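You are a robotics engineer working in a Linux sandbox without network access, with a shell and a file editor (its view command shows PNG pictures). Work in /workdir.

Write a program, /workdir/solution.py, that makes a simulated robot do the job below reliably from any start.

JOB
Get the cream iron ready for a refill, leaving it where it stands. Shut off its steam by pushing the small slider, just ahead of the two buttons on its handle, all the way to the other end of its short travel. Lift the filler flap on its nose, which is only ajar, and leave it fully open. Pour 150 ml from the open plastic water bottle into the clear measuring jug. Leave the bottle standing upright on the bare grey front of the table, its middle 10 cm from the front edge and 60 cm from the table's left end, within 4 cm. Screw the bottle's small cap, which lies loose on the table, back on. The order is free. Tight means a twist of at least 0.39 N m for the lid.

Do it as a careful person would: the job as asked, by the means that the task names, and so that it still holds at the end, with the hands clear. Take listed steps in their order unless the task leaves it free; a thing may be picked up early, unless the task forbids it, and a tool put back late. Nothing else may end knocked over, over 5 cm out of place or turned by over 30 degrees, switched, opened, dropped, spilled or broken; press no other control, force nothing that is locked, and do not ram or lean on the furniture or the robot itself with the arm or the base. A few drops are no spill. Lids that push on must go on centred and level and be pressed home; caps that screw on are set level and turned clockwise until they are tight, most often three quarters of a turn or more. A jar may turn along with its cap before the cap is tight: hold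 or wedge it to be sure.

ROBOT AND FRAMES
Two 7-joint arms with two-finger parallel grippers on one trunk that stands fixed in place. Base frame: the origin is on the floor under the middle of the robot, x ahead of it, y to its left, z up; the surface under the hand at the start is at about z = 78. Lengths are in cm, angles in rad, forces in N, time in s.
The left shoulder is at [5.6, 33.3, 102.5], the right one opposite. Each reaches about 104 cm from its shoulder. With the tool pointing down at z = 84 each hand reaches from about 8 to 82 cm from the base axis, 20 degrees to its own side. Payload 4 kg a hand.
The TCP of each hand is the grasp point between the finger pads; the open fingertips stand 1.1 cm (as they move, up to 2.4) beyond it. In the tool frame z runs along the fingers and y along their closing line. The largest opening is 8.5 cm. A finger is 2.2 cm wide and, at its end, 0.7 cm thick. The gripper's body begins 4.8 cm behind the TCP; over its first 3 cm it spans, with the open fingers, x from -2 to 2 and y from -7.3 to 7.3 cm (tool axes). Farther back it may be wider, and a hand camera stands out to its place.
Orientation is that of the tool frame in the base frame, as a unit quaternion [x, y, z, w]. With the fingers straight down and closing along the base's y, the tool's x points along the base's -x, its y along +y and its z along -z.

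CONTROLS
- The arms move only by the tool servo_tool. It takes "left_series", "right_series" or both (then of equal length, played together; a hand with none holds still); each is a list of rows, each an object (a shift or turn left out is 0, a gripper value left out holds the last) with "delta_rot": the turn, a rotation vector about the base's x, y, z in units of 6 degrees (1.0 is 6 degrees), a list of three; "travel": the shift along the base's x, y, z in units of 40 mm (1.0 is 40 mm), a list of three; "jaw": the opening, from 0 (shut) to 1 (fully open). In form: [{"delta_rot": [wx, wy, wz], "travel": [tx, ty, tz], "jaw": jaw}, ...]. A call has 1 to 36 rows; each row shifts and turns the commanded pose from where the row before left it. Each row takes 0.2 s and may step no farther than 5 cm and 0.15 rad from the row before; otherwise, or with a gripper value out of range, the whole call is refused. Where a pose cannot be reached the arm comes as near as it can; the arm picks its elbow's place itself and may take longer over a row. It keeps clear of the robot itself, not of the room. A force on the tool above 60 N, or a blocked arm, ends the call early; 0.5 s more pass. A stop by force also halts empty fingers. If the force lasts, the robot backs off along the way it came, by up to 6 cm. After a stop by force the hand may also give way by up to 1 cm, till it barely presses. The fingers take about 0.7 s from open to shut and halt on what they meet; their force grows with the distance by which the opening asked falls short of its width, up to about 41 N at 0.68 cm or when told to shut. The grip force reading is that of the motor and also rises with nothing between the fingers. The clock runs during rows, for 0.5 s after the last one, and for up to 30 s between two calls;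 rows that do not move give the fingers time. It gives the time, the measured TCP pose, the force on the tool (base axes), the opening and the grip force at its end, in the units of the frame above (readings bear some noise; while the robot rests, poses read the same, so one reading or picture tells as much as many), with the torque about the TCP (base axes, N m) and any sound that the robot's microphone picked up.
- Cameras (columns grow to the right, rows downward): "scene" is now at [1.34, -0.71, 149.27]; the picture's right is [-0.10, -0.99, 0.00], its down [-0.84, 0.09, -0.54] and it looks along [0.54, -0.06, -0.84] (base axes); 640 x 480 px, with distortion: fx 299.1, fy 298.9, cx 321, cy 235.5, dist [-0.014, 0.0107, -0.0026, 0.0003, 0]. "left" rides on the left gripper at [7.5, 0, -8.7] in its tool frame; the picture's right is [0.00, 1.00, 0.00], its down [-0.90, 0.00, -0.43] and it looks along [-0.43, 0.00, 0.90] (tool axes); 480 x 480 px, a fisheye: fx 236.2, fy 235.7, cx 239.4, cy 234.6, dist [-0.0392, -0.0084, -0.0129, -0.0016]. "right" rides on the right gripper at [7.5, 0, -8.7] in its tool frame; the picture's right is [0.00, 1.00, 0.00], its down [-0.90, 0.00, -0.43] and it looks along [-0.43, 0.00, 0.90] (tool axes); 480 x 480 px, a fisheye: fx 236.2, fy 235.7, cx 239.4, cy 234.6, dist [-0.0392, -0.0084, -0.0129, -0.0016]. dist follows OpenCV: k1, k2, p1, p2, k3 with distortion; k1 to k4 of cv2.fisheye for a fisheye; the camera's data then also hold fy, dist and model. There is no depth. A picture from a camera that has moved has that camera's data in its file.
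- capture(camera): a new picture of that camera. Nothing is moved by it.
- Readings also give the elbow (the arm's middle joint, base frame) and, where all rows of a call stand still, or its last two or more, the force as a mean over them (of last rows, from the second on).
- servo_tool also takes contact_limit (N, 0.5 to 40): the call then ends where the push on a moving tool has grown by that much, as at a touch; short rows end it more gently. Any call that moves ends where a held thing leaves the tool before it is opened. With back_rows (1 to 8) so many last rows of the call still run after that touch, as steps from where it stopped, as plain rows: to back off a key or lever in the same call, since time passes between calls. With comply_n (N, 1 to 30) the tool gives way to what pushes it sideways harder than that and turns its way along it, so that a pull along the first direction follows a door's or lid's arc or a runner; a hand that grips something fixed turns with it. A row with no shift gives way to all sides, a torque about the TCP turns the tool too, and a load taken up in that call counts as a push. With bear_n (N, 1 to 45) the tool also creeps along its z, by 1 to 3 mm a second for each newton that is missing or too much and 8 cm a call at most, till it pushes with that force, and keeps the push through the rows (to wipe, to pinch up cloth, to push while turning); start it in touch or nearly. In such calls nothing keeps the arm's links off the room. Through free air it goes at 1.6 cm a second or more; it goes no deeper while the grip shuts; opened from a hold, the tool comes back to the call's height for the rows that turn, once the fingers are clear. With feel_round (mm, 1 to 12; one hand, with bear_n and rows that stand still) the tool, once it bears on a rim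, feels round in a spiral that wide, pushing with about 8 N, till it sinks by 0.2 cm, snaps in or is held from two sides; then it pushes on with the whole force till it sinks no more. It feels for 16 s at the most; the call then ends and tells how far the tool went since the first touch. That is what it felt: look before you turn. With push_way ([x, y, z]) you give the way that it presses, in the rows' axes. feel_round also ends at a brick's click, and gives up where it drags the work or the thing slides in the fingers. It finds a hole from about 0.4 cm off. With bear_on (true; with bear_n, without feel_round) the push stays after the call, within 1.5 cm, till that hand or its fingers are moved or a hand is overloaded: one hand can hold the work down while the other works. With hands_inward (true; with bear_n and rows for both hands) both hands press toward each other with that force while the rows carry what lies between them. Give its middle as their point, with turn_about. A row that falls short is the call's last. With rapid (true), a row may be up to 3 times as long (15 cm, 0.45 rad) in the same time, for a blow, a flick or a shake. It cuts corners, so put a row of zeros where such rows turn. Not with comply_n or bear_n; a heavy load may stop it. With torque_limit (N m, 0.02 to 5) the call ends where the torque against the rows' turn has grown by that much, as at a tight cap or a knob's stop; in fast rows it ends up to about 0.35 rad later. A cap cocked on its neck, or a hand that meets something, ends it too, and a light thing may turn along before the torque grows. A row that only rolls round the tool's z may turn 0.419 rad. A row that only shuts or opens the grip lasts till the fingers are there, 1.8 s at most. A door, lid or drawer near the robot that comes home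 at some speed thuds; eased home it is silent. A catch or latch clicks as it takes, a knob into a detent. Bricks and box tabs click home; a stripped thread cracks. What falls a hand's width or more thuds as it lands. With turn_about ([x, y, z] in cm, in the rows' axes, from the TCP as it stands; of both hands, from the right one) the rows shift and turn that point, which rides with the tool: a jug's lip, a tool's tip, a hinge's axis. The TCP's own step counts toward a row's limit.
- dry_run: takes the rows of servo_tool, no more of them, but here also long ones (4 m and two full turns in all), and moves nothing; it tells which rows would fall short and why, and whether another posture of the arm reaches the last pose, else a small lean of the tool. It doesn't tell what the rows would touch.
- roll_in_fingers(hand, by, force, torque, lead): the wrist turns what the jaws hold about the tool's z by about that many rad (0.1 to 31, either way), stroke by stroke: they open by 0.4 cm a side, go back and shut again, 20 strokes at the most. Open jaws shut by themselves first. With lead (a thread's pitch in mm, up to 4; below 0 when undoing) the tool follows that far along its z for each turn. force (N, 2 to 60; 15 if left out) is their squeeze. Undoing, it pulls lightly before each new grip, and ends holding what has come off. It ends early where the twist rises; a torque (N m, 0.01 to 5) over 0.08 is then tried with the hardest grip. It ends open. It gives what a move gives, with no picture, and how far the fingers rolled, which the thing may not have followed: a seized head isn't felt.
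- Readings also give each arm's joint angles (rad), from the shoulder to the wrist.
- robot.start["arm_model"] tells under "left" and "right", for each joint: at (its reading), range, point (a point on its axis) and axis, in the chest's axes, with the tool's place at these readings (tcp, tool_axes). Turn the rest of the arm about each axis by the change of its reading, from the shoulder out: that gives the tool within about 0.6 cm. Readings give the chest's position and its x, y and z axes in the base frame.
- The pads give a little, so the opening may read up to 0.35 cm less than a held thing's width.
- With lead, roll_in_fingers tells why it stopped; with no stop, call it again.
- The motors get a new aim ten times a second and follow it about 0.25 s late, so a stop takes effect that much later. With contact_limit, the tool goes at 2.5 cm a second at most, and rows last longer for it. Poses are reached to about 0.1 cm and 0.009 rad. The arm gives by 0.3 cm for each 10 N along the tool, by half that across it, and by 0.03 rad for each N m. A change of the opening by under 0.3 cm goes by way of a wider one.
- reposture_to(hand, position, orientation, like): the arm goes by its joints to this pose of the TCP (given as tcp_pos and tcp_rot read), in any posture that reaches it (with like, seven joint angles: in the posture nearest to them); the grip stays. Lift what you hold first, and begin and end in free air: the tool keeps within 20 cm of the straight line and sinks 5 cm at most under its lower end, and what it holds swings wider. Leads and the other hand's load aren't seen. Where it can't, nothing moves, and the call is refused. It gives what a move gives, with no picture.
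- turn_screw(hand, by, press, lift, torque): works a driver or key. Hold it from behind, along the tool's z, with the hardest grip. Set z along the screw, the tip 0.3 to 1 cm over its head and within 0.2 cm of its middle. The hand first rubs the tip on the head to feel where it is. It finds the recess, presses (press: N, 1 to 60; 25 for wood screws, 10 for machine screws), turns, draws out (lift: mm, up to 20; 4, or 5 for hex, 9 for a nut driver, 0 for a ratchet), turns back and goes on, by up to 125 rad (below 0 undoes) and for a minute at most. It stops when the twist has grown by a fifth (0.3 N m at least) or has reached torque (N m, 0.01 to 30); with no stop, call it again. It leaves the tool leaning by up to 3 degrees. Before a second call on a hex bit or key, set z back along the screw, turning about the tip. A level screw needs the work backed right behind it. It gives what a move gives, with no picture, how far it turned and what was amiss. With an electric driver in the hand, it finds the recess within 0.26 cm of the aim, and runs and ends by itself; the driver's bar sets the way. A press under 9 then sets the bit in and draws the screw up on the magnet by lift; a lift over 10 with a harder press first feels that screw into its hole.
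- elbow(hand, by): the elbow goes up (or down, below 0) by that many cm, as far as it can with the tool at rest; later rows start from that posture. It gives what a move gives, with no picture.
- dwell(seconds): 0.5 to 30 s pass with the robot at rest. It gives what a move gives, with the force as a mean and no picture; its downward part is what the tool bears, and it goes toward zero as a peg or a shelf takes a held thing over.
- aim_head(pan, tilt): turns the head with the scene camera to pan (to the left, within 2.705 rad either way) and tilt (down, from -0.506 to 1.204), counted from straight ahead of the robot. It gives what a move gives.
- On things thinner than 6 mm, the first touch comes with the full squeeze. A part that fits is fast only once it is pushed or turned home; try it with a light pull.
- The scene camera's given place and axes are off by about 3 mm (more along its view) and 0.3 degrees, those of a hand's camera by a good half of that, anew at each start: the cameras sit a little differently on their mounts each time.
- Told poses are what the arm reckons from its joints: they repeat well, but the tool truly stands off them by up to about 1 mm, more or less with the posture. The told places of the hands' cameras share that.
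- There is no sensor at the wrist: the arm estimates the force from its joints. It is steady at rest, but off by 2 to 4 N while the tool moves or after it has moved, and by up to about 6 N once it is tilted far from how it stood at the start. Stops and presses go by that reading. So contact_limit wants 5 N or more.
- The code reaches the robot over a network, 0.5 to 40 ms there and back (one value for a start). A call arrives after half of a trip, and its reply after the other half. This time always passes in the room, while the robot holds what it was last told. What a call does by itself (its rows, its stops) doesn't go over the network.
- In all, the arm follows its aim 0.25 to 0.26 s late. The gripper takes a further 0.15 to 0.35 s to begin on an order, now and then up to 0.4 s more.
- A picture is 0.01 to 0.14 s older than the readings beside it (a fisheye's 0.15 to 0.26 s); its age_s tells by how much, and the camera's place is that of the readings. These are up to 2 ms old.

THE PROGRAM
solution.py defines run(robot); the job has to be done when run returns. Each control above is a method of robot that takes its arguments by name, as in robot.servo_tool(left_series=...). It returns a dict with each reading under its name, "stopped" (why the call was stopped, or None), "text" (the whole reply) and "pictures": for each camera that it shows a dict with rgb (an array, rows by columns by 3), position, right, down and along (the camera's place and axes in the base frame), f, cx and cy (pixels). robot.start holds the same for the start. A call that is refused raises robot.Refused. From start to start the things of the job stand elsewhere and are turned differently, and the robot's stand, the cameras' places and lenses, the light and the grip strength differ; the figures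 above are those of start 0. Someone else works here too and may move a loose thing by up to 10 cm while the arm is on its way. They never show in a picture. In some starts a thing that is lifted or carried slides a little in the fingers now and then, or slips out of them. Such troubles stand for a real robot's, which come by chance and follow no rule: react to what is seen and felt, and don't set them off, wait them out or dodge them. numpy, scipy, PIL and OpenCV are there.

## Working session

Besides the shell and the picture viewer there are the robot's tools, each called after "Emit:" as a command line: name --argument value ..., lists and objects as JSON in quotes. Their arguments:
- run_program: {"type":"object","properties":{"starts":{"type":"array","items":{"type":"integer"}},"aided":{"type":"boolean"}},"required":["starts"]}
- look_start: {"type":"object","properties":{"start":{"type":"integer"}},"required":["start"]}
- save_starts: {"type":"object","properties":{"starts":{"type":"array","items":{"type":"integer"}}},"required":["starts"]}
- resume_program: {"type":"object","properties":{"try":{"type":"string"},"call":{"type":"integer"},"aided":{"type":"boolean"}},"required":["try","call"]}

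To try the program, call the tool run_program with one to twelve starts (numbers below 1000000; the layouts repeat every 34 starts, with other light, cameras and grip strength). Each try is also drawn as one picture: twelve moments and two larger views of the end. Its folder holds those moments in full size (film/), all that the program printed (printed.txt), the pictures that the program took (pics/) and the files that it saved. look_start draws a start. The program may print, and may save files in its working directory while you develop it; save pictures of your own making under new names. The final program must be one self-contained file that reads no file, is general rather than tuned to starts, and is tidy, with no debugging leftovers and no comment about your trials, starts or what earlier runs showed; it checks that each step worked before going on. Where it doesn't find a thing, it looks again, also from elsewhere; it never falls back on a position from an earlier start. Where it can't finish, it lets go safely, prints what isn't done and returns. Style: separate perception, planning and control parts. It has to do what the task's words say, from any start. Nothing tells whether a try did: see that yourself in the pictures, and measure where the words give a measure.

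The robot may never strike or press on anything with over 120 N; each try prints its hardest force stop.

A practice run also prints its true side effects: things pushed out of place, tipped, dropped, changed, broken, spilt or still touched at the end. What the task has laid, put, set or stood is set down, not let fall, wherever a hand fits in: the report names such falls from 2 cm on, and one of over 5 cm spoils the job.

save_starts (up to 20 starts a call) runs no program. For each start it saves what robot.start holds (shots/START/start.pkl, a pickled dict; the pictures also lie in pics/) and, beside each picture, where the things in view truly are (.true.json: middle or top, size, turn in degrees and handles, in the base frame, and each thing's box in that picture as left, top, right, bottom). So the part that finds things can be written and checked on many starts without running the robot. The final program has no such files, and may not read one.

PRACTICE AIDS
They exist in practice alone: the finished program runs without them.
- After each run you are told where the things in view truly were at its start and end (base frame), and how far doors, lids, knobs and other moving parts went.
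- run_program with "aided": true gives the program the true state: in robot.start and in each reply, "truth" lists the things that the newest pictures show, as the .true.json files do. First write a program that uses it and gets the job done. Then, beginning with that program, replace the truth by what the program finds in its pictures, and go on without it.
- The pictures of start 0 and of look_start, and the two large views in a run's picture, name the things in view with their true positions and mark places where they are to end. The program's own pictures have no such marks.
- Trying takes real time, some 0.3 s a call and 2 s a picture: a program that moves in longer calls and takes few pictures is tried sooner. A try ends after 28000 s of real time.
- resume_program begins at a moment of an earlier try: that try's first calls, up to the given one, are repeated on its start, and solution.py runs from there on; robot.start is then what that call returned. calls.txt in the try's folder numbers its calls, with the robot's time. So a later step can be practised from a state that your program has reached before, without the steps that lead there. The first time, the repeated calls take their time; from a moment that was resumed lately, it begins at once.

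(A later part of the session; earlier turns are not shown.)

```bash
cd /workdir && ls -la . src tmp exp runs && cat src/a_head.py
```

```text
.:
total 44
drwxr-xr-x  9 agent agent 4096 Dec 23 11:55 .
drwxr-xr-x 22 root  root  4096 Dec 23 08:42 ..
drwxr-xr-x  2 agent agent 4096 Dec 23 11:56 exp
drwxr-xr-x  2 agent agent 4096 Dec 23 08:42 pics
drwxr-xr-x 10 agent agent 4096 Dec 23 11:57 runs
drwxr-xr-x 42 agent agent 4096 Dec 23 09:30 shots
-rw-r--r--  1 agent agent 1008 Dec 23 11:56 solution.py
drwxr-xr-x  2 agent agent 4096 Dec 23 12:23 src
drwxr-xr-x  3 agent agent 4096 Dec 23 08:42 start0
drwxr-xr-x  2 agent agent 4096 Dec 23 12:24 tmp

exp:
total 52
drwxr-xr-x 2 agent agent 4096 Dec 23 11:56 .
drwxr-xr-x 9 agent agent 4096 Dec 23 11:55 ..
-rw-r--r-- 1 agent agent 2672 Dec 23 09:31 base.py
-rw-r--r-- 1 agent agent 1481 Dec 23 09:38 cam.py
-rw-r--r-- 1 agent agent  983 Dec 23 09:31 e1.py
-rw-r--r-- 1 agent agent 1295 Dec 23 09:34 e2.py
-rw-r--r-- 1 agent agent 1543 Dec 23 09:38 e3.py
-rw-r--r-- 1 agent agent 2567 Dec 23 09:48 e4.py
-rw-r--r-- 1 agent agent 4458 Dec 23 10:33 e5.py
-rw-r--r-- 1 agent agent 1008 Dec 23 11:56 e6.py
-rw-r--r-- 1 agent agent 2853 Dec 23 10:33 hard.py
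-rw-r--r-- 1 agent agent 2033 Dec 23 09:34 kin.py

runs:
total 40
drwxr-xr-x 10 agent agent 4096 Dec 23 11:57 .
drwxr-xr-x  9 agent agent 4096 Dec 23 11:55 ..
drwxr-xr-x  4 agent agent 4096 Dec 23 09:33 003_start0
drwxr-xr-x  4 agent agent 4096 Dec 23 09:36 004_start3
drwxr-xr-x  4 agent agent 4096 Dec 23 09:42 005_start1
drwxr-xr-x  4 agent agent 4096 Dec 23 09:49 006_start0
drwxr-xr-x  4 agent agent 4096 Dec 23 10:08 007_start0
drwxr-xr-x  4 agent agent 4096 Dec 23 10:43 008_start1
drwxr-xr-x  4 agent agent 4096 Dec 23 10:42 008_start4
drwxr-xr-x  4 agent agent 4096 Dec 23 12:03 009_start4

src:
total 76
drwxr-xr-x 2 agent agent  4096 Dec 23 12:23 .
drwxr-xr-x 9 agent agent  4096 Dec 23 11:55 ..
-rw-r--r-- 1 agent agent  2978 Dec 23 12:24 a_head.py
-rw-r--r-- 1 agent agent 22448 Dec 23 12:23 b_perception.py
-rw-r--r-- 1 agent agent 12824 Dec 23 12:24 c_plan.py
-rw-r--r-- 1 agent agent 12574 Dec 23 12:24 d_routes.py
-rw-r--r-- 1 agent agent  4438 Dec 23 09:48 e_control.py

tmp:
total 13028
drwxr-xr-x 2 agent agent    4096 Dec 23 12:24 .
drwxr-xr-x 9 agent agent    4096 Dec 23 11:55 ..
-rw-r--r-- 1 agent agent 1933775 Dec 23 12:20 a.png
-rw-r--r-- 1 agent agent 2567127 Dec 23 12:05 b.png
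-rw-r--r-- 1 agent agent     256 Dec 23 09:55 dbg.py
-rw-r--r-- 1 agent agent     692 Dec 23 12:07 dots.py
-rw-r--r-- 1 agent agent    1802 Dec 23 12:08 dots2.py
-rw-r--r-- 1 agent agent    2119 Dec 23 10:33 fake.py
-rw-r--r-- 1 agent agent     363 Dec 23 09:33 k1.py
-rw-r--r-- 1 agent agent     539 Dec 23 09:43 k2.py
-rw-r--r-- 1 agent agent 1796664 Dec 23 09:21 m0.png
-rw-r--r-- 1 agent agent 1682044 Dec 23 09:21 m1.png
-rw-r--r-- 1 agent agent 1778686 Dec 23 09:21 m2.png
-rw-r--r-- 1 agent agent 1618013 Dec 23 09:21 m3.png
-rw-r--r-- 1 agent agent 1854813 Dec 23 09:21 m4.png
-rw-r--r-- 1 agent agent     659 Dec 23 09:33 mont.py
-rw-r--r-- 1 agent agent    5225 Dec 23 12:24 p.py
-rw-r--r-- 1 agent agent     914 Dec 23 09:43 r1.py
-rw-r--r-- 1 agent agent     659 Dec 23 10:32 r2.py
-rw-r--r-- 1 agent agent     902 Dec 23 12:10 t1.py
-rw-r--r-- 1 agent agent     746 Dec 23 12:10 t2.py
-rw-r--r-- 1 agent agent    1069 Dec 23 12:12 t3.py
-rw-r--r-- 1 agent agent     791 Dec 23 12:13 t4.py
-rw-r--r-- 1 agent agent    2238 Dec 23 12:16 t5.py
-rw-r--r-- 1 agent agent    2244 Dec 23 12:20 t6.py
-rw-r--r-- 1 agent agent    1536 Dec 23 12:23 t7.py
-rw-r--r-- 1 agent agent     283 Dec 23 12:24 t8.py
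-rw-r--r-- 1 agent agent     925 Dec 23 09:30 tab.py
-rw-r--r-- 1 agent agent    1466 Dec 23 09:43 u.py
"""Gets the iron ready for a refill: pours the water, stands and caps the bottle,
shuts the steam slider and opens the filler flap.

Lengths are in cm and angles in rad, in the robot's base frame unless noted.
The parts are: geometry helpers, perception, planning, control, and the job itself.
"""
import copy
from dataclasses import dataclass, replace

import cv2
import numpy as np
from scipy.spatial.transform import Rotation

deg = np.radians
UP = np.array([0.0, 0.0, 1.0])
ROUND = np.linspace(0, 2 * np.pi, 32, endpoint=False)
HANDS = ("left", "right")
OTHER = {"left": "right", "right": "left"}

# What the job asks for.
POUR_VOLUME = 150.0
GOAL_FROM_FRONT, GOAL_FROM_LEFT = 10.0, 60.0
TIGHT = 0.39

# The things' measures. Heights count from a thing's foot.
TABLE_TOP, TABLE_LENGTH, TABLE_DEPTH = 78.0, 130.0, 89.0
BOTTLE_RADIUS, BOTTLE_HEIGHT, LABEL = 3.2, 21.3, (6.1, 11.08)
BOTTLE_INSIDE = np.array([(0.3, 3.05), (13.0, 3.05), (14.0, 2.9), (16.0, 2.25), (18.5, 1.2), (19.0, 1.08), (21.3, 1.08)])
RING_RADIUS, RING_HEIGHT, RING_WIDTH = 1.57, 19.95, 0.39    # the yellow ring on the bottle's neck
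GRIP_HEIGHT = 10.5
CAP_RADIUS, CAP_HEIGHT = 1.6, 1.3
JUG_BASE, JUG_RIM = (4.9, 0.5), (6.0, 14.5)  # radius and height


class StepFailed(Exception):
    """A step could not be done, or its check came out wrong."""


# ======================================================================================
# Geometry helpers (all of them take stacks of values as well as single ones)
# ======================================================================================

def vec(*parts):
    return np.stack(np.broadcast_arrays(*parts), axis=-1).astype(float)


def norm(v):
    return np.linalg.norm(v, axis=-1)


def unit(v):
    return v / np.maximum(norm(v), 1e-9)[..., None]


def scaled(amount, v):
    return np.asarray(amount, float)[..., None] * v


def flat(v):
    return v * np.array([1.0, 1.0, 0.0])


def bearing(angle):
    return vec(np.cos(angle), np.sin(angle), 0.0)


def heading_of(v):
    return np.arctan2(v[..., 1], v[..., 0])


def wrap(angle):
    return (angle + np.pi) % (2 * np.pi) - np.pi


def rotation(rotvec):
    return Rotation.from_rotvec(np.array(rotvec, float)).as_matrix()


def turn_between(start, end):
    return Rotation.from_matrix(end @ np.swapaxes(start, -1, -2)).as_rotvec()


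def apply(rot, v):
    return (rot @ np.asarray(v, float)[..., None])[..., 0]


def tool_frame(heading, pitch, roll=0.0):
    """Fingers toward `heading`, `pitch` below level; at roll 0 the camera is on top."""
    along = scaled(np.cos(pitch), bearing(heading)) - scaled(np.sin(pitch), UP)
    top = scaled(np.sin(pitch), bearing(heading)) + scaled(np.cos(pitch), UP)
    return np.stack([top, np.cross(along, top), along], axis=-1) @ rotation(scaled(roll, UP))


def circle(centre, radius, angles):
    return np.asarray(centre)[..., None, :] + radius * bearing(angles)



def inner_radius(height):
    return np.interp(height, *BOTTLE_INSIDE.T)
```

```bash
cd /workdir && cat src/b_perception.py
```

```text
# ======================================================================================
# Perception: outlines of known things are fitted to the pictures
# ======================================================================================

class View:
    """One picture, its camera, and the maps that outlines are matched against."""

    def __init__(self, picture, pos=None):
        self.rgb = np.asarray(picture["rgb"], np.float32)
        self.pos = np.array(picture["position"]) if pos is None else pos
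        self.axes = Rotation.from_matrix(np.column_stack([picture[k] for k in ("right", "down", "along")])).as_matrix()
        self.focal = np.array([picture["f"], picture.get("fy", picture["f"])])
        self.centre = np.array([picture["cx"], picture["cy"]])
        self.dist = np.array(picture.get("dist", np.zeros(5)), float)
        self.fisheye = picture.get("model") == "fisheye"
        self.cache = {}

    def carried(self, turn, start, end):
        """This view as if the camera and all that it shows had been turned and moved from `start` to `end`."""
        view = copy.copy(self)
        view.pos, view.axes = end + turn @ (self.pos - start), turn @ self.axes
        return view

    def project(self, points):
        x, y, z = np.moveaxis(((points - self.pos) @ self.axes).astype(np.float32), -1, 0)
        k = self.dist.astype(np.float32)
        if self.fisheye:
            off = np.hypot(x, y) + 1e-9
            angle = np.minimum(np.arctan2(off, z), 1.25)
            square = angle * angle
            gain = angle * (1 + square * (k[0] + square * (k[1] + square * (k[2] + square * k[3])))) / off
            x, y = x * gain, y * gain
        else:
            x, y = (np.clip(v / np.maximum(z, 1e-3), -2, 2) for v in (x, y))
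            square = x * x + y * y
            gain = 1 + square * (k[0] + square * (k[1] + square * k[4]))
            x, y = (x * gain + 2 * k[2] * x * y + k[3] * (square + 2 * x * x),
                    y * gain + 2 * k[3] * x * y + k[2] * (square + 2 * y * y))
        return np.stack([x, y], axis=-1) * self.focal.astype(np.float32) + self.centre.astype(np.float32)

    def shows(self, points):
        """Which of the points fall within the picture."""
        pixels = self.project(points)
        if self.fisheye:
            return norm(pixels - self.centre) < 0.95 * self.focal[0]
        return ((pixels > 3) & (pixels < np.array(self.rgb.shape[1::-1]) - 4)).all(axis=-1)

    @staticmethod
    def pick(image, pixels):
        """The image's values at the pixels, zero outside."""
        count = pixels.size // 2
        grid = np.resize(pixels, (count // 1024 + 1, 1024, 2)).astype(np.float32)
        values = cv2.remap(image, grid, None, cv2.INTER_LINEAR)
        return values.reshape((-1,) + image.shape[2:])[:count].reshape(pixels.shape[:-1] + image.shape[2:])

    def map(self, name, blur):
        if (name, blur) not in self.cache:
            self.cache[name, blur] = MAPS[name](self.rgb, blur)
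        return self.cache[name, blur]

    def sample(self, name, blur, points):
        return self.pick(self.map(name, blur), self.project(points))

    def slope(self, name, blur, most):
        """A map's gradient, with steps of more than `most` counting no more than that."""
        if (name, blur, most) not in self.cache:
            step = gradient(self.map(name, blur)) * 2.5 * np.hypot(blur, 0.7)
            self.cache[name, blur, most] = step / np.hypot(norm(step), most)[..., None]
        return self.cache[name, blur, most]

    def trace(self, outline):
        """Pixels and directions in the picture of the pieces of an outline."""
        ends = self.project(outline)
        return ends.mean(axis=-2), unit(ends[..., 1, :] - ends[..., 0, :])

    def lines(self, outline, blur):
        """For each piece, from -1 to 1: how well an edge or line of the picture runs along it."""
        pixels, way = self.trace(outline)
        grain = self.pick(self.map("grain", blur), pixels)
        return grain[..., 0] * (way[..., 1] ** 2 - way[..., 0] ** 2) - grain[..., 1] * 2 * way[..., 0] * way[..., 1]

    def border(self, name, outline, blur, most):
        """For each piece, from -1 to 1: how much a map rises toward its left, as the camera sees it."""
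        pixels, way = self.trace(outline)
        slope = self.pick(self.slope(name, blur, most), pixels)
        return slope[..., 0] * way[..., 1] - slope[..., 1] * way[..., 0]


def smooth(image, blur):
    return cv2.GaussianBlur(image, (0, 0), blur)


def gradient(image):
    return np.stack([cv2.Sobel(image, -1, 1, 0), cv2.Sobel(image, -1, 0, 1)], axis=-1) / 8


def brightness(rgb, blur):
    return np.log(smooth(rgb.mean(axis=2), blur) + 8)


def yellowness(rgb, blur):
    red, green, blue = cv2.split(smooth(rgb, 0.6))
    return smooth((np.minimum(red, green * 1.2) - blue) / (np.maximum(red, green) + 25), blur)


def creaminess(rgb, blur):
    """Near 1 on pale, slightly yellow paint."""
    red, green, blue = cv2.split(smooth(rgb, 0.7))
    tint = (red - blue) / (red + 15)
    cream = np.clip((tint + 0.02) / 0.08, 0, 1) * np.clip((0.55 - tint) / 0.12, 0, 1)
    return smooth(cream * np.clip((red - 50) / 30, 0, 1) * np.clip((green / (red + 1) - 0.78) / 0.07, 0, 1), blur)


def grain(rgb, blur):
    """The direction across edges and lines as a doubled angle, with a length of up to 1."""
    dx, dy = np.moveaxis(gradient(np.log(smooth(rgb, 0.7) + 12)), -1, 0)
    xx, yy, xy = (smooth(v.mean(axis=2), blur) for v in (dx * dx, dy * dy, dx * dy))
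    floor = 3 * np.quantile((xx + yy)[rgb.max(axis=2) > 25], 0.25) + 2e-5
    return np.stack([xx - yy, 2 * xy], axis=-1) / (xx + yy + floor)[..., None]


def spots(rgb, blur):
    """High on small round marks, dark or bright."""
    grey = smooth(rgb.mean(axis=2), 0.7)
    around = cv2.medianBlur(np.clip(grey * 2, 0, 255).astype(np.uint8), 15).astype(np.float32) / 2
    odd = np.minimum(np.abs(np.log((grey + 6) / (around + 6))), 0.35)
    return smooth(odd, blur) - smooth(odd, 2.3 * blur)


MAPS = {"bright": brightness, "yellow": yellowness, "cream": creaminess, "grain": grain, "spots": spots}


def peak(score, centre, spans, steps):
    """The best point, and its score, of a grid that reaches `spans` from `centre`."""
    axes = [c + step * np.arange(-round(span / step), round(span / step) + 1) for c, span, step in zip(centre, spans, steps)]
    grid = np.stack(np.meshgrid(*axes, indexing="ij"), axis=-1).reshape(-1, len(axes))
    scores = np.concatenate([score(part) for part in np.array_split(grid, len(grid) // 1500 + 1)])
    return grid[np.argmax(scores)], float(scores.max())


def polish(score, centre, steps, rounds=4):
    """Climbs to the nearest peak with ever smaller steps."""
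    steps = np.array(steps, float)
    for _ in range(rounds):
        for _ in range(6):
            last = np.array(centre)
            centre, best = peak(score, centre, steps, np.where(steps > 0, steps, 1))
            if np.allclose(centre, last):
                break
        steps /= 2
    return centre, best


def accepted(found, score, least):
    return found if score >= least else None


def pieces(points):
    """The pieces of a line through the points, as pairs of ends."""
    return np.stack([points[..., :-1, :], points[..., 1:, :]], axis=-2)


def joined(*outlines):
    return np.concatenate(outlines, axis=-3)


def arc(view, foot, radius, height, start, end, count):
    """Part of a level circle over `foot`; its angles count from the side that faces the camera."""
    facing = heading_of(view.pos - foot)[..., None]
    return pieces(circle(foot + height * UP, radius, facing + np.linspace(start, end, count + 1)))


def flanks(view, foot, low, high, count):
    """Both sides of an upright round body between two (radius, height) pairs, with the body to their left."""
    radii, heights = np.linspace(low, high, count + 1).T
    away = view.pos - foot
    reach = norm(flat(away))[..., None] + 1e-6
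    taper = (high[0] - low[0]) / (high[1] - low[1])
    swing = np.arccos(np.clip((radii + taper * (away[..., 2:] - heights)) / reach, -1, 1))
    right, left = (foot[..., None, :] + scaled(radii, bearing(heading_of(away)[..., None] + side * swing))
                   + scaled(heights, UP) for side in (1, -1))
    return joined(pieces(right), pieces(left[..., ::-1, :]))


def placed(shape, origin, heading):
    """A shape given in a thing's own axes, for each place and heading of the thing."""
    points = origin[..., None, :] + shape.reshape(-1, 3) @ np.swapaxes(rotation(scaled(heading, UP)), -1, -2)
    return points.reshape(origin.shape[:-1] + shape.shape)


def on_table(xy):
    return vec(xy[..., 0], xy[..., 1], TABLE_TOP)


def search_table(views, match, area, least, step=1.0):
    """The foot that fits the views best within an area (centre, spans), if one view gives it at least `least`."""
    def score(blur):
        return lambda xy: sum(np.maximum(match(view, on_table(xy), blur), 0) ** 1.5 for view in views)
    spot, _ = peak(score(2.0), area[0][:2], area[1], [step] * 2)
    spot, _ = peak(score(1.0), spot, [1.5 * step] * 2, [step / 4] * 2)
    spot, _ = polish(score(1.0), spot, [step / 8] * 2, 2)
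    best = max(match(view, on_table(spot[None]), 1.0)[0] for view in views)
    return accepted(on_table(spot), best, least)


# ----------------------------------------------------------------------------- hand cameras

# The holes in the links of the fully open fingers, in the tool frame.
FINGER_HOLES = np.array([(1.9, side * y, z) for side in (-1, 1) for y, z in ((3.024, -5.857), (2.451, -6.527))])


def find_mount(view, tcp, tool):
    """Where a hand's camera truly sits in its tool frame, from the holes in the open fingers; or None."""
    def score(mounts):
        return view.sample("spots", 2.2, view.pos + (FINGER_HOLES - mounts[:, None]) @ tool.T).mean(axis=1)
    mount, _ = peak(score, (view.pos - tcp) @ tool, [0.84] * 3, [0.07] * 3)
    mount, best = polish(score, mount, [0.03] * 3, 2)
    return accepted(mount, best, 0.09)


# ------------------------------------------------------------------------------------ table

@dataclass
class Table:
    corner: np.ndarray    # front left corner of the top
    heading: float        # from the front edge toward the back

    def spot(self, back, right):
        return self.corner + back * bearing(self.heading) + right * bearing(self.heading - np.pi / 2)

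    def front_area(self):
        return self.spot(19, TABLE_LENGTH / 2), (19, TABLE_LENGTH / 2)


def find_table(views):
    """The table from its front edge and left end, which part its bluish grey from the room; or None."""
    def fit(shape):
        def score(choices):
            edge = placed(shape, on_table(choices), choices[:, 2])
            total = 0.0
            for view in views:
                seen = view.shows(edge[..., 0, :])
                match = view.lines(edge, 1.2) - view.border("yellow", edge, 1.5, 0.04)
                total = total + np.maximum((match * seen).sum(axis=1) / (seen.sum(axis=1) + 10), 0) ** 0.5
            return total / len(views)
        return score

    front = pieces(vec(0, np.linspace(50, -50, 51), 0))
    (x, _, heading), front_score = peak(fit(front), [30, 0, 0], [20, 0, 0.16], [0.25, 1, 0.008])
    end = pieces(vec(np.linspace(30, 1, 30), 0, 0))

    def end_score(lefts):
        corners = vec(x, 0, 0) + lefts * bearing(heading + np.pi / 2)
        return fit(end)(vec(corners[:, 0], corners[:, 1], heading))
    left, left_score = peak(end_score, [65], [35], [0.2])
    if min(front_score, left_score) < 0.35:
        return None
    return Table(on_table(vec(x, 0, 0) + left * bearing(heading + np.pi / 2)), heading)


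# ----------------------------------------------------------------------------------- bottle

def find_bottle(views, area):
    """The foot of the standing bottle, or None."""
    def match(view, feet, blur):
        body = flanks(view, feet, (BOTTLE_RADIUS, 1), (BOTTLE_RADIUS, 13), 6)
        label = joined(*(arc(view, feet, BOTTLE_RADIUS, height, -1.3, 1.3, 5) for height in LABEL))
        ring, around = (view.sample("yellow", blur / 2, circle(feet + height * UP, radius, ROUND[::4])).mean(axis=1)
                        for radius, height in ((RING_RADIUS, RING_HEIGHT), (RING_RADIUS + 1.2, RING_HEIGHT - 1)))
        return (view.lines(body, blur).mean(axis=1) + view.lines(label, blur).mean(axis=1)
                + np.clip(4 * (ring - around), -0.3, 0.6)) / 2.6
    return search_table(views, match, area, 0.5)


def band(view, feet, radius, height):
    """The near half of a short drum that is seen from the side."""
    return joined(arc(view, feet, radius, 0.0, -1.2, 1.2, 10), arc(view, feet, radius, height, 1.2, -1.2, 10),
                  flanks(view, feet, (radius, 0), (radius, height), 3))


def find_ring(view, guess, spans):
    """The middle of the bottle's yellow ring, seen from the side and near by; or None."""
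    def score(blur):
        return lambda middles: view.border("yellow", band(view, middles - RING_WIDTH / 2 * UP, RING_RADIUS, RING_WIDTH),
                                           blur, 0.3).mean(axis=1)
    middle, _ = peak(score(2.0), guess, spans, [0.25, 0.25, 0.12])
    middle, best = polish(score(1.0), middle, [0.12, 0.12, 0.06])
    return accepted(middle, best, 0.4)


def find_held_bottle(view, tcp):
    """The foot and axis of the bottle in fingers that close along y; or None."""
    ring = find_ring(view, tcp + (RING_HEIGHT - GRIP_HEIGHT) * UP, [3.0, 0.5, 2.5])
    if ring is None:
        return None
    upright = ring - RING_HEIGHT * UP
    ring_band = band(view, ring - RING_WIDTH / 2 * UP, RING_RADIUS, RING_WIDTH) - ring
    label_top = arc(view, upright, BOTTLE_RADIUS, LABEL[1], 0.9, -0.9, 16) - ring

    def score(choices):
        lean = rotation(vec(0, choices[:, 3], 0))
        at_ring, at_label = (choices[:, None, None, :3] + apply(lean[:, None, None], shape) for shape in (ring_band, label_top))
        return (view.border("yellow", at_ring, 1.0, 0.3).mean(axis=1)
                - view.border("bright", at_label, 1.2, 0.5).mean(axis=1))
    through_tcp = np.arctan2(ring[0] - tcp[0], ring[2] - tcp[2])
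    choice, _ = peak(score, [*ring, through_tcp], [0, 0, 0, 0.06], [1, 1, 1, 0.003])
    choice, _ = polish(score, choice, [0.04, 0.04, 0.04, 0.004], 3)
    axis = rotation(vec(0, choice[3], 0)) @ UP
    return choice[:3] - RING_HEIGHT * axis, axis


def find_level(view, foot, lowest, highest):
    """The height of the water's bluish surface in the upright bottle, seen from near by and above; or None."""
    def score(levels):
        middles, radii = foot + levels * UP, inner_radius(levels)[..., None]
        far = arc(view, middles, radii, 0.0, np.pi - 1.3, np.pi + 1.3, 40)
        near = arc(view, middles, radii, 0.0, -1.2, 1.2, 30)
        far, near = ((view.lines(edge, 1.2) - view.border("yellow", edge, 1.2, 0.04)).mean(axis=1) for edge in (far, near))
        return np.where(levels[:, 0] > LABEL[1] + 0.3, (far + near) / 2, far)
    level, best = peak(score, [(lowest + highest) / 2], [(highest - lowest) / 2], [0.02])
    return accepted(level[0], best, 0.55)


# -------------------------------------------------------------------------------------- jug

JUG_HANDLE = np.array([(6.5, 0, 13.3), (7.5, 0, 13.3), (8.5, 0, 13.2), (9.3, 0, 12.6)]
                      + [(9.6, 0, z) for z in np.linspace(11.5, 3, 6)])
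JUG_SPOUT = np.array([(-5.5, 2.2, 14.5), (-6.1, 1.2, 14.5), (-7.0, 0.2, 14.5), (-7.0, -0.2, 14.5), (-6.1, -1.2, 14.5), (-5.5, -2.2, 14.5)])


def find_jug(views, area):
    """The foot of the jug, or None."""
    def match(view, feet, blur):
        outline = joined(arc(view, feet, JUG_RIM[0] - 0.1, JUG_RIM[1], -np.pi, np.pi, 20),
                         arc(view, feet, *JUG_BASE, -np.pi, np.pi, 16), flanks(view, feet, JUG_BASE, JUG_RIM, 6))
        return view.lines(outline, blur).mean(axis=1)
    return search_table(views, match, area, 0.42)


def find_handle(views, foot):
    """The way that the jug's handle points, or None."""
    def score(headings):
        feet = np.tile(foot, (len(headings), 1))
        bar, spout = (placed(pieces(shape), feet, headings[:, 0]) for shape in (JUG_HANDLE, JUG_SPOUT))
        total = 0.0
        for view in views:
            aside = 0.5 * unit(np.cross(bar[..., 1:, :] - bar[..., :1, :], bar - view.pos))
            edges = joined(bar + aside, (bar - aside)[..., ::-1, :])
            total = total + (view.lines(joined(edges, spout), 1.0).mean(axis=1)
                             + view.border("bright", edges, 1.0, 0.1).mean(axis=1))
        return total / len(views)
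    heading, best = peak(score, [0], [np.pi], [0.03])
    return accepted(heading[0], best, 0.3)


# -------------------------------------------------------------------------------------- cap

def drum_match(view, feet, radius, height, blur):
    """How well a yellow drum on each of the feet fits a picture from above."""
    outline = joined(arc(view, feet, radius, 0.0, -1.4, 1.4, 9), arc(view, feet, radius, height, 1.7, 2 * np.pi - 1.7, 9),
                     flanks(view, feet, (radius, 0), (radius, height), 1))
    return view.border("yellow", outline, blur, 0.4).mean(axis=-1)


def find_cap(views, area):
    """The foot of the cap on the table, or None."""
    return search_table(views, lambda view, feet, blur: drum_match(view, feet, CAP_RADIUS, CAP_HEIGHT, blur), area, 0.45, 0.5)


def find_drum(view, radius, height, guess, spans):
    """The foot of the cap or of the ring, seen from above and near by; or None."""
    foot, _ = peak(lambda feet: drum_match(view, feet, radius, height, 2.0), guess, spans, [0.1] * 3)
    foot, best = polish(lambda feet: drum_match(view, feet, radius, height, 1.0), foot, 0.05 * np.sign(spans), 3)
    return accepted(foot, best, 0.2 if height < CAP_HEIGHT else 0.45)


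# ------------------------------------------------------------------------------------- iron

# The iron's axes: x toward the nose, from the middle of the slider as it stands with the steam on.
IRON_HEIGHT = 13.5
IRON_SOLE = np.array([(9, 0), (4, 3), (0, 4.7), (-4, 5.7), (-10, 6.2), (-15, 5.8), (-20, 4.7)])
SLIDER_WAY, SLIDER_TRAVEL = np.array([np.cos(deg(25)), 0, -np.sin(deg(25))]), 0.8
HINGE = np.array([2.0, 0, -1.4])
FLAP_AJAR, FLAP_OPEN = deg(-27), deg(54)    # the flap's slope


def both_sides(half):
    """A closed counter-clockwise outline from its left half, given from front to back."""
    half = np.array(half, float)
    return np.vstack([half, half[::-1] * [1, -1], half[:1]])


def plate(outline, origin, slope=0.0):
    return pieces(origin + vec(outline[:, 0] * np.cos(slope), outline[:, 1], outline[:, 0] * np.sin(slope)))


BUTTON = both_sides([(2.07, 0.2), (1.85, 0.55), (1.4, 0.8), (0.5, 0.92), (-0.5, 0.92), (-1.4, 0.85), (-1.85, 0.6), (-2.07, 0.2)])
FLAP = both_sides([(6.5, 0.3), (6.25, 0.85), (5.7, 1.3), (4.8, 1.55), (3.8, 1.72), (2.8, 1.8), (1.8, 1.82), (0.8, 1.75), (0.25, 1.4), (0.2, 0.5)])
SLIDER = both_sides([(0.62, 0.25), (0.55, 0.55), (0.2, 0.62), (-0.2, 0.62), (-0.55, 0.55), (-0.62, 0.25)])
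BUTTONS = joined(*(plate(BUTTON, vec(-3.25, y, 0.33)) for y in (-1.03, 1.03)))
NOSE = joined(BUTTONS, plate(FLAP, HINGE, FLAP_AJAR))


@dataclass
class Iron:
    origin: np.ndarray
    heading: float

    def spot(self, point):
        return self.origin + self.way(point)

    def way(self, direction):
        return apply(rotation(self.heading * UP), direction)


def find_iron(views, area):
    """Roughly where the iron stands, from its cream body; or None."""
    sole = both_sides(IRON_SOLE)[:-1]
    inside = np.vstack([vec(-6 + (sole[:, 0] + 6) * long, sole[:, 1] * wide, z) for long, wide, z in
                        ((0.9, 0.8, -12), (0.8, 0.5, -8))] + [vec([5, 3, -2, -4, -18, -19], 0, [-3, -2, 0, 0, -1, -4])])
    outside = vec(-6 + (sole[:, 0] + 6) * 1.2, sole[:, 1] + 3 * np.sign(sole[:, 1]), -12)

    def score(blur):
        def rate(choices):
            origins = on_table(choices) + IRON_HEIGHT * UP + 6 * bearing(choices[:, 2])
            body, around = (placed(shape, origins, choices[:, 2]) for shape in (inside, outside))
            return np.mean([view.sample("cream", blur, body).mean(axis=1) - 0.6 * view.sample("cream", blur, around).mean(axis=1)
                            for view in views], axis=0)
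        return rate
    choice, _ = peak(score(3.0), [*area[0][:2], 0], [*area[1], np.pi], [3, 3, np.pi / 8])
    choice, _ = peak(score(1.5), choice, [3, 3, np.pi], [1, 1, np.pi / 24])
    choice, best = polish(score(1.5), choice, [0.5, 0.5, 0.05], 2)
    return accepted(Iron(on_table(choice) + IRON_HEIGHT * UP + 6 * bearing(choice[2]), wrap(choice[2])), best, 0.35)


def find_nose(views, guess, reach, shape=NOSE):
    """The iron from near by and above, by its pale yellow buttons and flap; or None."""
    def score(blur):
        def rate(choices):
            outline = placed(shape, choices[:, :3], choices[:, 3])
            return np.mean([(view.border("yellow", outline, blur, 0.15) + 0.5 * view.lines(outline, blur)).mean(axis=1)
                            for view in views], axis=0) - (choices[:, 2] - TABLE_TOP - IRON_HEIGHT) ** 2 * 0.2
        return rate
    choice, _ = peak(score(2.0), [*guess.origin, guess.heading], [reach, reach, 0, reach / 10], [0.3, 0.3, 1, 0.06])
    choice, best = polish(score(1.0), choice, [0.12, 0.12, 0.12, 0.02])
    return accepted(Iron(choice[:3], choice[3]), best, 0.6)


def slider_travel(view, iron):
    """How far the slider stands forward of its rear end, or None."""
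    def score(travels):
        outline = placed(plate(SLIDER, 0.3 * UP), iron.spot(travels * SLIDER_WAY), np.full(len(travels), iron.heading))
        return view.border("yellow", outline, 1.0, 0.2).mean(axis=1)
    travel, best = peak(score, [SLIDER_TRAVEL / 2], [0.8], [0.02])
    return accepted(travel[0], best, 0.35)


def flap_slope(view, iron):
    """The flap's slope, seen from the side; or None."""
    def score(slopes):
        def cream(offset):
            along = np.linspace(2.5, 5.5, 8)
            points = HINGE + vec(along * np.cos(slopes) - offset * np.sin(slopes), 0, along * np.sin(slopes) + offset * np.cos(slopes))
            return view.sample("cream", 1.0, iron.spot(points)).mean(axis=1)
        return (cream(-0.3) + cream(0.3) - cream(-1.3) - cream(1.3)) / 2
    slope, best = peak(score, [0.2], [1.1], [0.01])
    return accepted(slope[0], best, 0.4)
```

```bash
cd /workdir && cat src/c_plan.py
```

```text
# ======================================================================================
# Planning: arm model, obstacles, and a search over families of routes
# ======================================================================================

class ArmModel:
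    """Kinematics of one arm, for many postures at once."""

    TURN_WEIGHT = 30.0

    def __init__(self, hand, model, chest_pos, chest_axes):
        self.hand = hand
        self.zero = np.array(model["at"])
        self.low, self.high = np.array(model["range"]).T
        self.points = np.array(model["point"]) @ chest_axes + chest_pos
        self.axes = unit(np.array(model["axis"]) @ chest_axes)
        self.tcp = np.array(model["tcp"]) @ chest_axes + chest_pos
        self.tool = Rotation.from_matrix((np.array(model["tool_axes"]) @ chest_axes).T).as_matrix()
        self.skew = np.cross(np.eye(3), self.axes[:, None, :])
        self.shoulder = self.points[1]

    def forward(self, postures):
        """TCP place, tool frame, and each joint's place and axis."""
        angle = (postures - self.zero)[..., None, None]
        turns = np.eye(3) + np.sin(angle) * self.skew + (1 - np.cos(angle)) * (self.skew @ self.skew)
        rot, place = turns[:, 0], np.tile(self.points[0], (len(postures), 1))
        places, axes = [place], [rot @ self.axes[0]]
        for i in range(1, 7):
            place = place + rot @ (self.points[i] - self.points[i - 1])
            places.append(place)
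            axes.append(rot @ self.axes[i])
            rot = rot @ turns[:, i]
        tcp = place + rot @ (self.tcp - self.points[6])
        return tcp, rot @ self.tool, np.stack(places, axis=1), np.stack(axes, axis=1)

    def solve(self, pos, rot, postures, rounds):
        """Least joint motion toward the poses, as the servo does it; tells which got there."""
        for _ in range(rounds):
            tcp, tool, places, axes = self.forward(postures)
            error = np.hstack([pos - tcp, self.TURN_WEIGHT * turn_between(tool, rot)])
            rates = np.concatenate([np.cross(axes, tcp[:, None] - places), self.TURN_WEIGHT * axes], axis=2)
            gram = np.swapaxes(rates, 1, 2) @ rates + np.eye(6)
            step = (rates @ np.linalg.solve(gram, error[..., None]))[..., 0]
            step *= np.minimum(1.0, 0.5 / (np.abs(step).max(axis=1) + 1e-9))[:, None]
            postures = np.clip(postures + step, self.low, self.high)
        return postures, norm(error) < 0.5

    def strain(self, postures):
        """Cost of being near a joint's end or near full stretch."""
        margin = np.minimum(postures - self.low, self.high - postures)
        margin[:, 3] = np.minimum(margin[:, 3] + 0.1, postures[:, 3] - 0.15)
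        cost = (np.maximum(0.0, 0.35 - margin) ** 2).sum(axis=1) * 100
        return np.where(margin.min(axis=1) < 0.06, np.inf, cost)

    def spheres(self, postures, opening=8.5, load=None):
        """Centres and radii of spheres that cover the arm, then the hand, then its load."""
        tcp, tool, places, _ = self.forward(postures)
        links = np.einsum("sj,njk->nsk", LINK_SPHERES[:, :3], places[:, [1, 3, 5]])
        side = opening / 2
        fingers = [(0, s * y, z, r) for s in (-1, 1) for y, z, r in
                   ((side + 0.3, 0.6, 1.3), (side + 1.0, -2.0, 1.7), (3.0 + side / 2, -5.5, 2.3))]
        carried = np.vstack([WRIST_SPHERES, fingers] + ([] if load is None else [load]))
        centres = tcp[:, None] + carried[:, :3] @ np.swapaxes(tool, 1, 2)
        return np.concatenate([links, centres], axis=1), np.r_[LINK_SPHERES[:, 3], carried[:, 3]]


# Weights of shoulder, elbow and wrist, and a radius.
LINK_SPHERES = np.array([(1 - t, t, 0, 5.5) for t in (0.35, 0.55, 0.75)] + [(0, 1, 0, 7.5)]
                        + [(0, 1 - t, t, 5.0) for t in (0.25, 0.5, 0.75)] + [(0, 0, 1, 6.8)])
# Tool frame: x, y, z and a radius. The last two are the palm and the hand camera.
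WRIST_SPHERES = np.array([(0, 0, -24, 4.6), (0, 0, -18, 4.6), (5.5, -2.5, -16, 3.0), (5.5, 2.5, -16, 3.0),
                          (0, 0, -13, 4.2), (0, 0, -8.5, 3.8), (8.2, 0, -10.2, 2.8)])
FIRST_HAND_SPHERE = len(LINK_SPHERES) + len(WRIST_SPHERES) - 2


def cylinder(centre, radius, top):
    def distance(points):
        out = norm(points[..., :2] - centre[:2]) - radius
        above = points[..., 2] - top
        return np.hypot(np.maximum(out, 0), np.maximum(above, 0)) + np.minimum(np.maximum(out, above), 0)
    return distance


def box(origin, heading, low, high):
    frame = rotation(heading * UP)

    def distance(points):
        local = (points - origin) @ frame
        out = np.maximum(np.array(low) - local, local - np.array(high))
        return norm(np.maximum(out, 0)) + np.minimum(out.max(axis=-1), 0)
    return distance


def balls(centres, radii):
    def distance(points):
        squared = (points ** 2).sum(-1)[..., None] - 2 * points @ centres.T + (centres ** 2).sum(-1)
        return (np.sqrt(np.maximum(squared, 0)) - radii).min(axis=-1)
    return distance


@dataclass
class Leg:
    """One straight piece of a route, given by the pose at its end."""
    pos: np.ndarray
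    rot: np.ndarray
    near: tuple = ()          # things that the hand and its load are meant to come close to
    opening: float = 8.5
    load: np.ndarray = None   # spheres in the tool frame
    gone: tuple = ()          # things that have left their place by then


@dataclass
class Plan:
    hand: str
    choice: dict
    postures: list    # at the end of each leg
    legs: list
    cost: float


class Planner:
    """Finds, for one arm among named obstacles, routes and ways between postures.

    Routes begin above `clutter`, which covers all that may stand on the table, and ways keep above it.
    """

    LEAST_GAP, GOOD_GAP = 0.8, 5.0
    FAILED = 1e4

    def __init__(self, arm, obstacles, clutter, posture, rng):
        self.arm, self.obstacles, self.clutter, self.posture, self.rng = arm, obstacles, clutter, posture, rng

    def gaps(self, postures, leg=Leg(None, None)):
        centres, radii = self.arm.spheres(postures, leg.opening, leg.load)
        gaps = np.full(centres.shape[:2], np.inf)
        for name, distance in self.obstacles:
            end = 0 if name in leg.gone else FIRST_HAND_SPHERE if name in leg.near else None
            gaps[:, :end] = np.minimum(gaps[:, :end], distance(centres[:, :end]) - radii[:end])
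        return gaps

    def headroom(self, postures):
        centres, radii = self.arm.spheres(postures)
        return (self.clutter(centres) - radii).min(axis=1)

    def cost(self, postures, leg, least):
        gaps = self.gaps(postures, leg)
        cost = (np.maximum(0.0, self.GOOD_GAP - gaps) ** 2).sum(axis=1) * 0.3 + self.arm.strain(postures)
        return np.where((gaps < least).any(axis=1), np.inf, cost)

    def trace(self, postures, legs, cost, least):
        """The cost of following the legs from these postures, and the postures after each leg.

        A failure costs more the sooner it comes.
        """
        passed_by = [postures]
        live = np.flatnonzero(np.isfinite(cost))
        for index, (start, leg) in enumerate(zip(legs, legs[1:])):
            postures = postures.copy()
            shift, turn = leg.pos - start.pos, turn_between(start.rot, leg.rot)
            steps = int(max(norm(shift[live]).max(initial=0) / 3, norm(turn[live]).max(initial=0) / 0.2)) + 1
            worst = np.zeros(len(cost))
            for share in np.arange(1, steps + 1) / steps:
                if not len(live):
                    break
                moved, reached = self.arm.solve(start.pos[live] + share * shift[live],
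                                                rotation(share * turn[live]) @ start.rot[live], postures[live], 3)
                here = np.where(reached, self.cost(moved, leg, self.LEAST_GAP if index else least), np.inf)
                passed = np.isfinite(here)
                cost[live] += np.where(passed, 0.5 * norm(moved - postures[live]), self.FAILED * (len(legs) - index - share))
                postures[live] = moved
                live = live[passed]
                worst[live] = np.maximum(worst[live], here[passed])
            cost += worst
            passed_by.append(postures)
        return cost, np.stack(passed_by, axis=1)

    def search(self, route, from_here=False, hint=None, count=500, rounds=3):
        """The best plan for a route, or None.

        A route is a function that turns columns of choices into legs and a cost of its own, and
        the choices' ranges. Its first leg is the present pose, or else any posture for that pose.
        Each round varies the best plans so far, until `rounds` rounds have had a clear one.
        """
        build, ranges = route
        low, high = np.array(list(ranges.values()), float).T
        choices, postures, costs, least = np.empty((0, len(low))), None, np.empty(0), self.LEAST_GAP
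        good_rounds = 0
        for _ in range(rounds + 9):
            new = self.rng.uniform(low, high, (count, len(low)))
            seeds = self.rng.uniform([-2, -0.5, -2, 0.6, -3, -2, -3], [2, 1.6, 2, 2.4, 3, 2, 3], (count, 7))
            if len(costs):
                bred = count * 3 // 4
                parents = self.rng.integers(len(costs), size=bred)
                spread = self.rng.choice([0.015, 0.06], (bred, 1)) * self.rng.normal(size=(bred, len(low)))
                varied = np.clip(choices[parents] + spread * (high - low), low, high)
                new[:bred] = np.where(self.rng.random(varied.shape) < 0.25, new[:bred], varied)
                seeds[:bred] = postures[parents, 0] + 0.25 * self.rng.normal(size=(bred, 7))
            elif hint:
                new[0] = [hint.get(name, value) for name, value in zip(ranges, new[0])]
            legs, cost = self._built(route, new)
            if from_here:
                seeds = np.tile(self.posture, (count, 1))
                least = np.minimum(self.gaps(seeds[:1], legs[1]) - 0.3, self.LEAST_GAP)
            else:
                seeds, reached = self.arm.solve(legs[0].pos, legs[0].rot, seeds, 20)
                reached &= self.headroom(seeds) > 0
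                cost += np.where(reached, self.cost(seeds, legs[0], least), np.inf) + 0.5 * norm(seeds - self.posture)
            cost, passed_by = self.trace(seeds, legs, cost, least)
            costs = np.r_[costs, cost]
            best = np.argsort(costs)[:min(40, np.isfinite(costs).sum())]
            choices, costs = np.vstack([choices, new])[best], costs[best]
            postures = (passed_by if postures is None else np.vstack([postures, passed_by]))[best]
            good_rounds += bool(len(costs) and costs[0] < self.FAILED)
            if good_rounds >= rounds:
                break
        if not good_rounds:
            return None
        legs = [replace(leg, pos=leg.pos[0], rot=leg.rot[0]) for leg in self._built(route, choices[:1])[0]]
        return Plan(self.arm.hand, dict(zip(ranges, choices[0])), list(postures[0]), legs, costs[0])

    @staticmethod
    def _built(route, choices):
        build, ranges = route
        legs, cost = build(**dict(zip(ranges, choices.T)))
        count = len(choices)
        legs = [replace(leg, pos=np.broadcast_to(leg.pos, (count, 3)), rot=np.broadcast_to(leg.rot, (count, 3, 3))) for leg in legs]
        return legs, np.zeros(count) + cost

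    def way_to(self, goal):
        """Postures to pass on a clear way to `goal` by the joints, or None."""
        def room(postures):
            return np.stack([self.gaps(postures).min(axis=1), self.headroom(postures) + 2.0], axis=1)

        start, count = self.posture, 200
        start_room, goal_room = room(np.array([start, goal])) - 0.3
        shares = np.linspace(0, 1, 15)[:, None]
        for spread in (0.0, 0.3, 0.3, 0.6, 0.6, 1.0, 1.0, 1.4):
            tries = count if spread else 1
            vias = start + (self.rng.uniform(0, 0.5, (tries, 1, 1)) + np.array([[0], [0.5]])) * (goal - start)
            vias += spread * (self.rng.normal(size=(tries, 1, 7)) * 0.7 + self.rng.normal(size=(tries, 2, 7)) * 0.4)
            vias = np.clip(vias, self.arm.low + 0.1, self.arm.high - 0.1)
            stops = np.concatenate([np.tile(start, (tries, 1, 1)), vias, np.tile(goal, (tries, 1, 1))], axis=1)
            passed = (stops[:, :-1, None] + shares * np.diff(stops, axis=1)[:, :, None]).reshape(-1, 7)
            wanted = np.minimum(start_room + 6 * norm(passed - start)[:, None], goal_room + 6 * norm(passed - goal)[:, None])
            clear = (room(passed) >= np.minimum(wanted, self.GOOD_GAP)).reshape(tries, -1).all(axis=1)
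            if clear.any():
                lengths = np.where(clear, norm(np.diff(stops, axis=1)).sum(axis=1), np.inf)
                return list(stops[np.argmin(lengths), 1:]) if spread else [goal]
        return None
```

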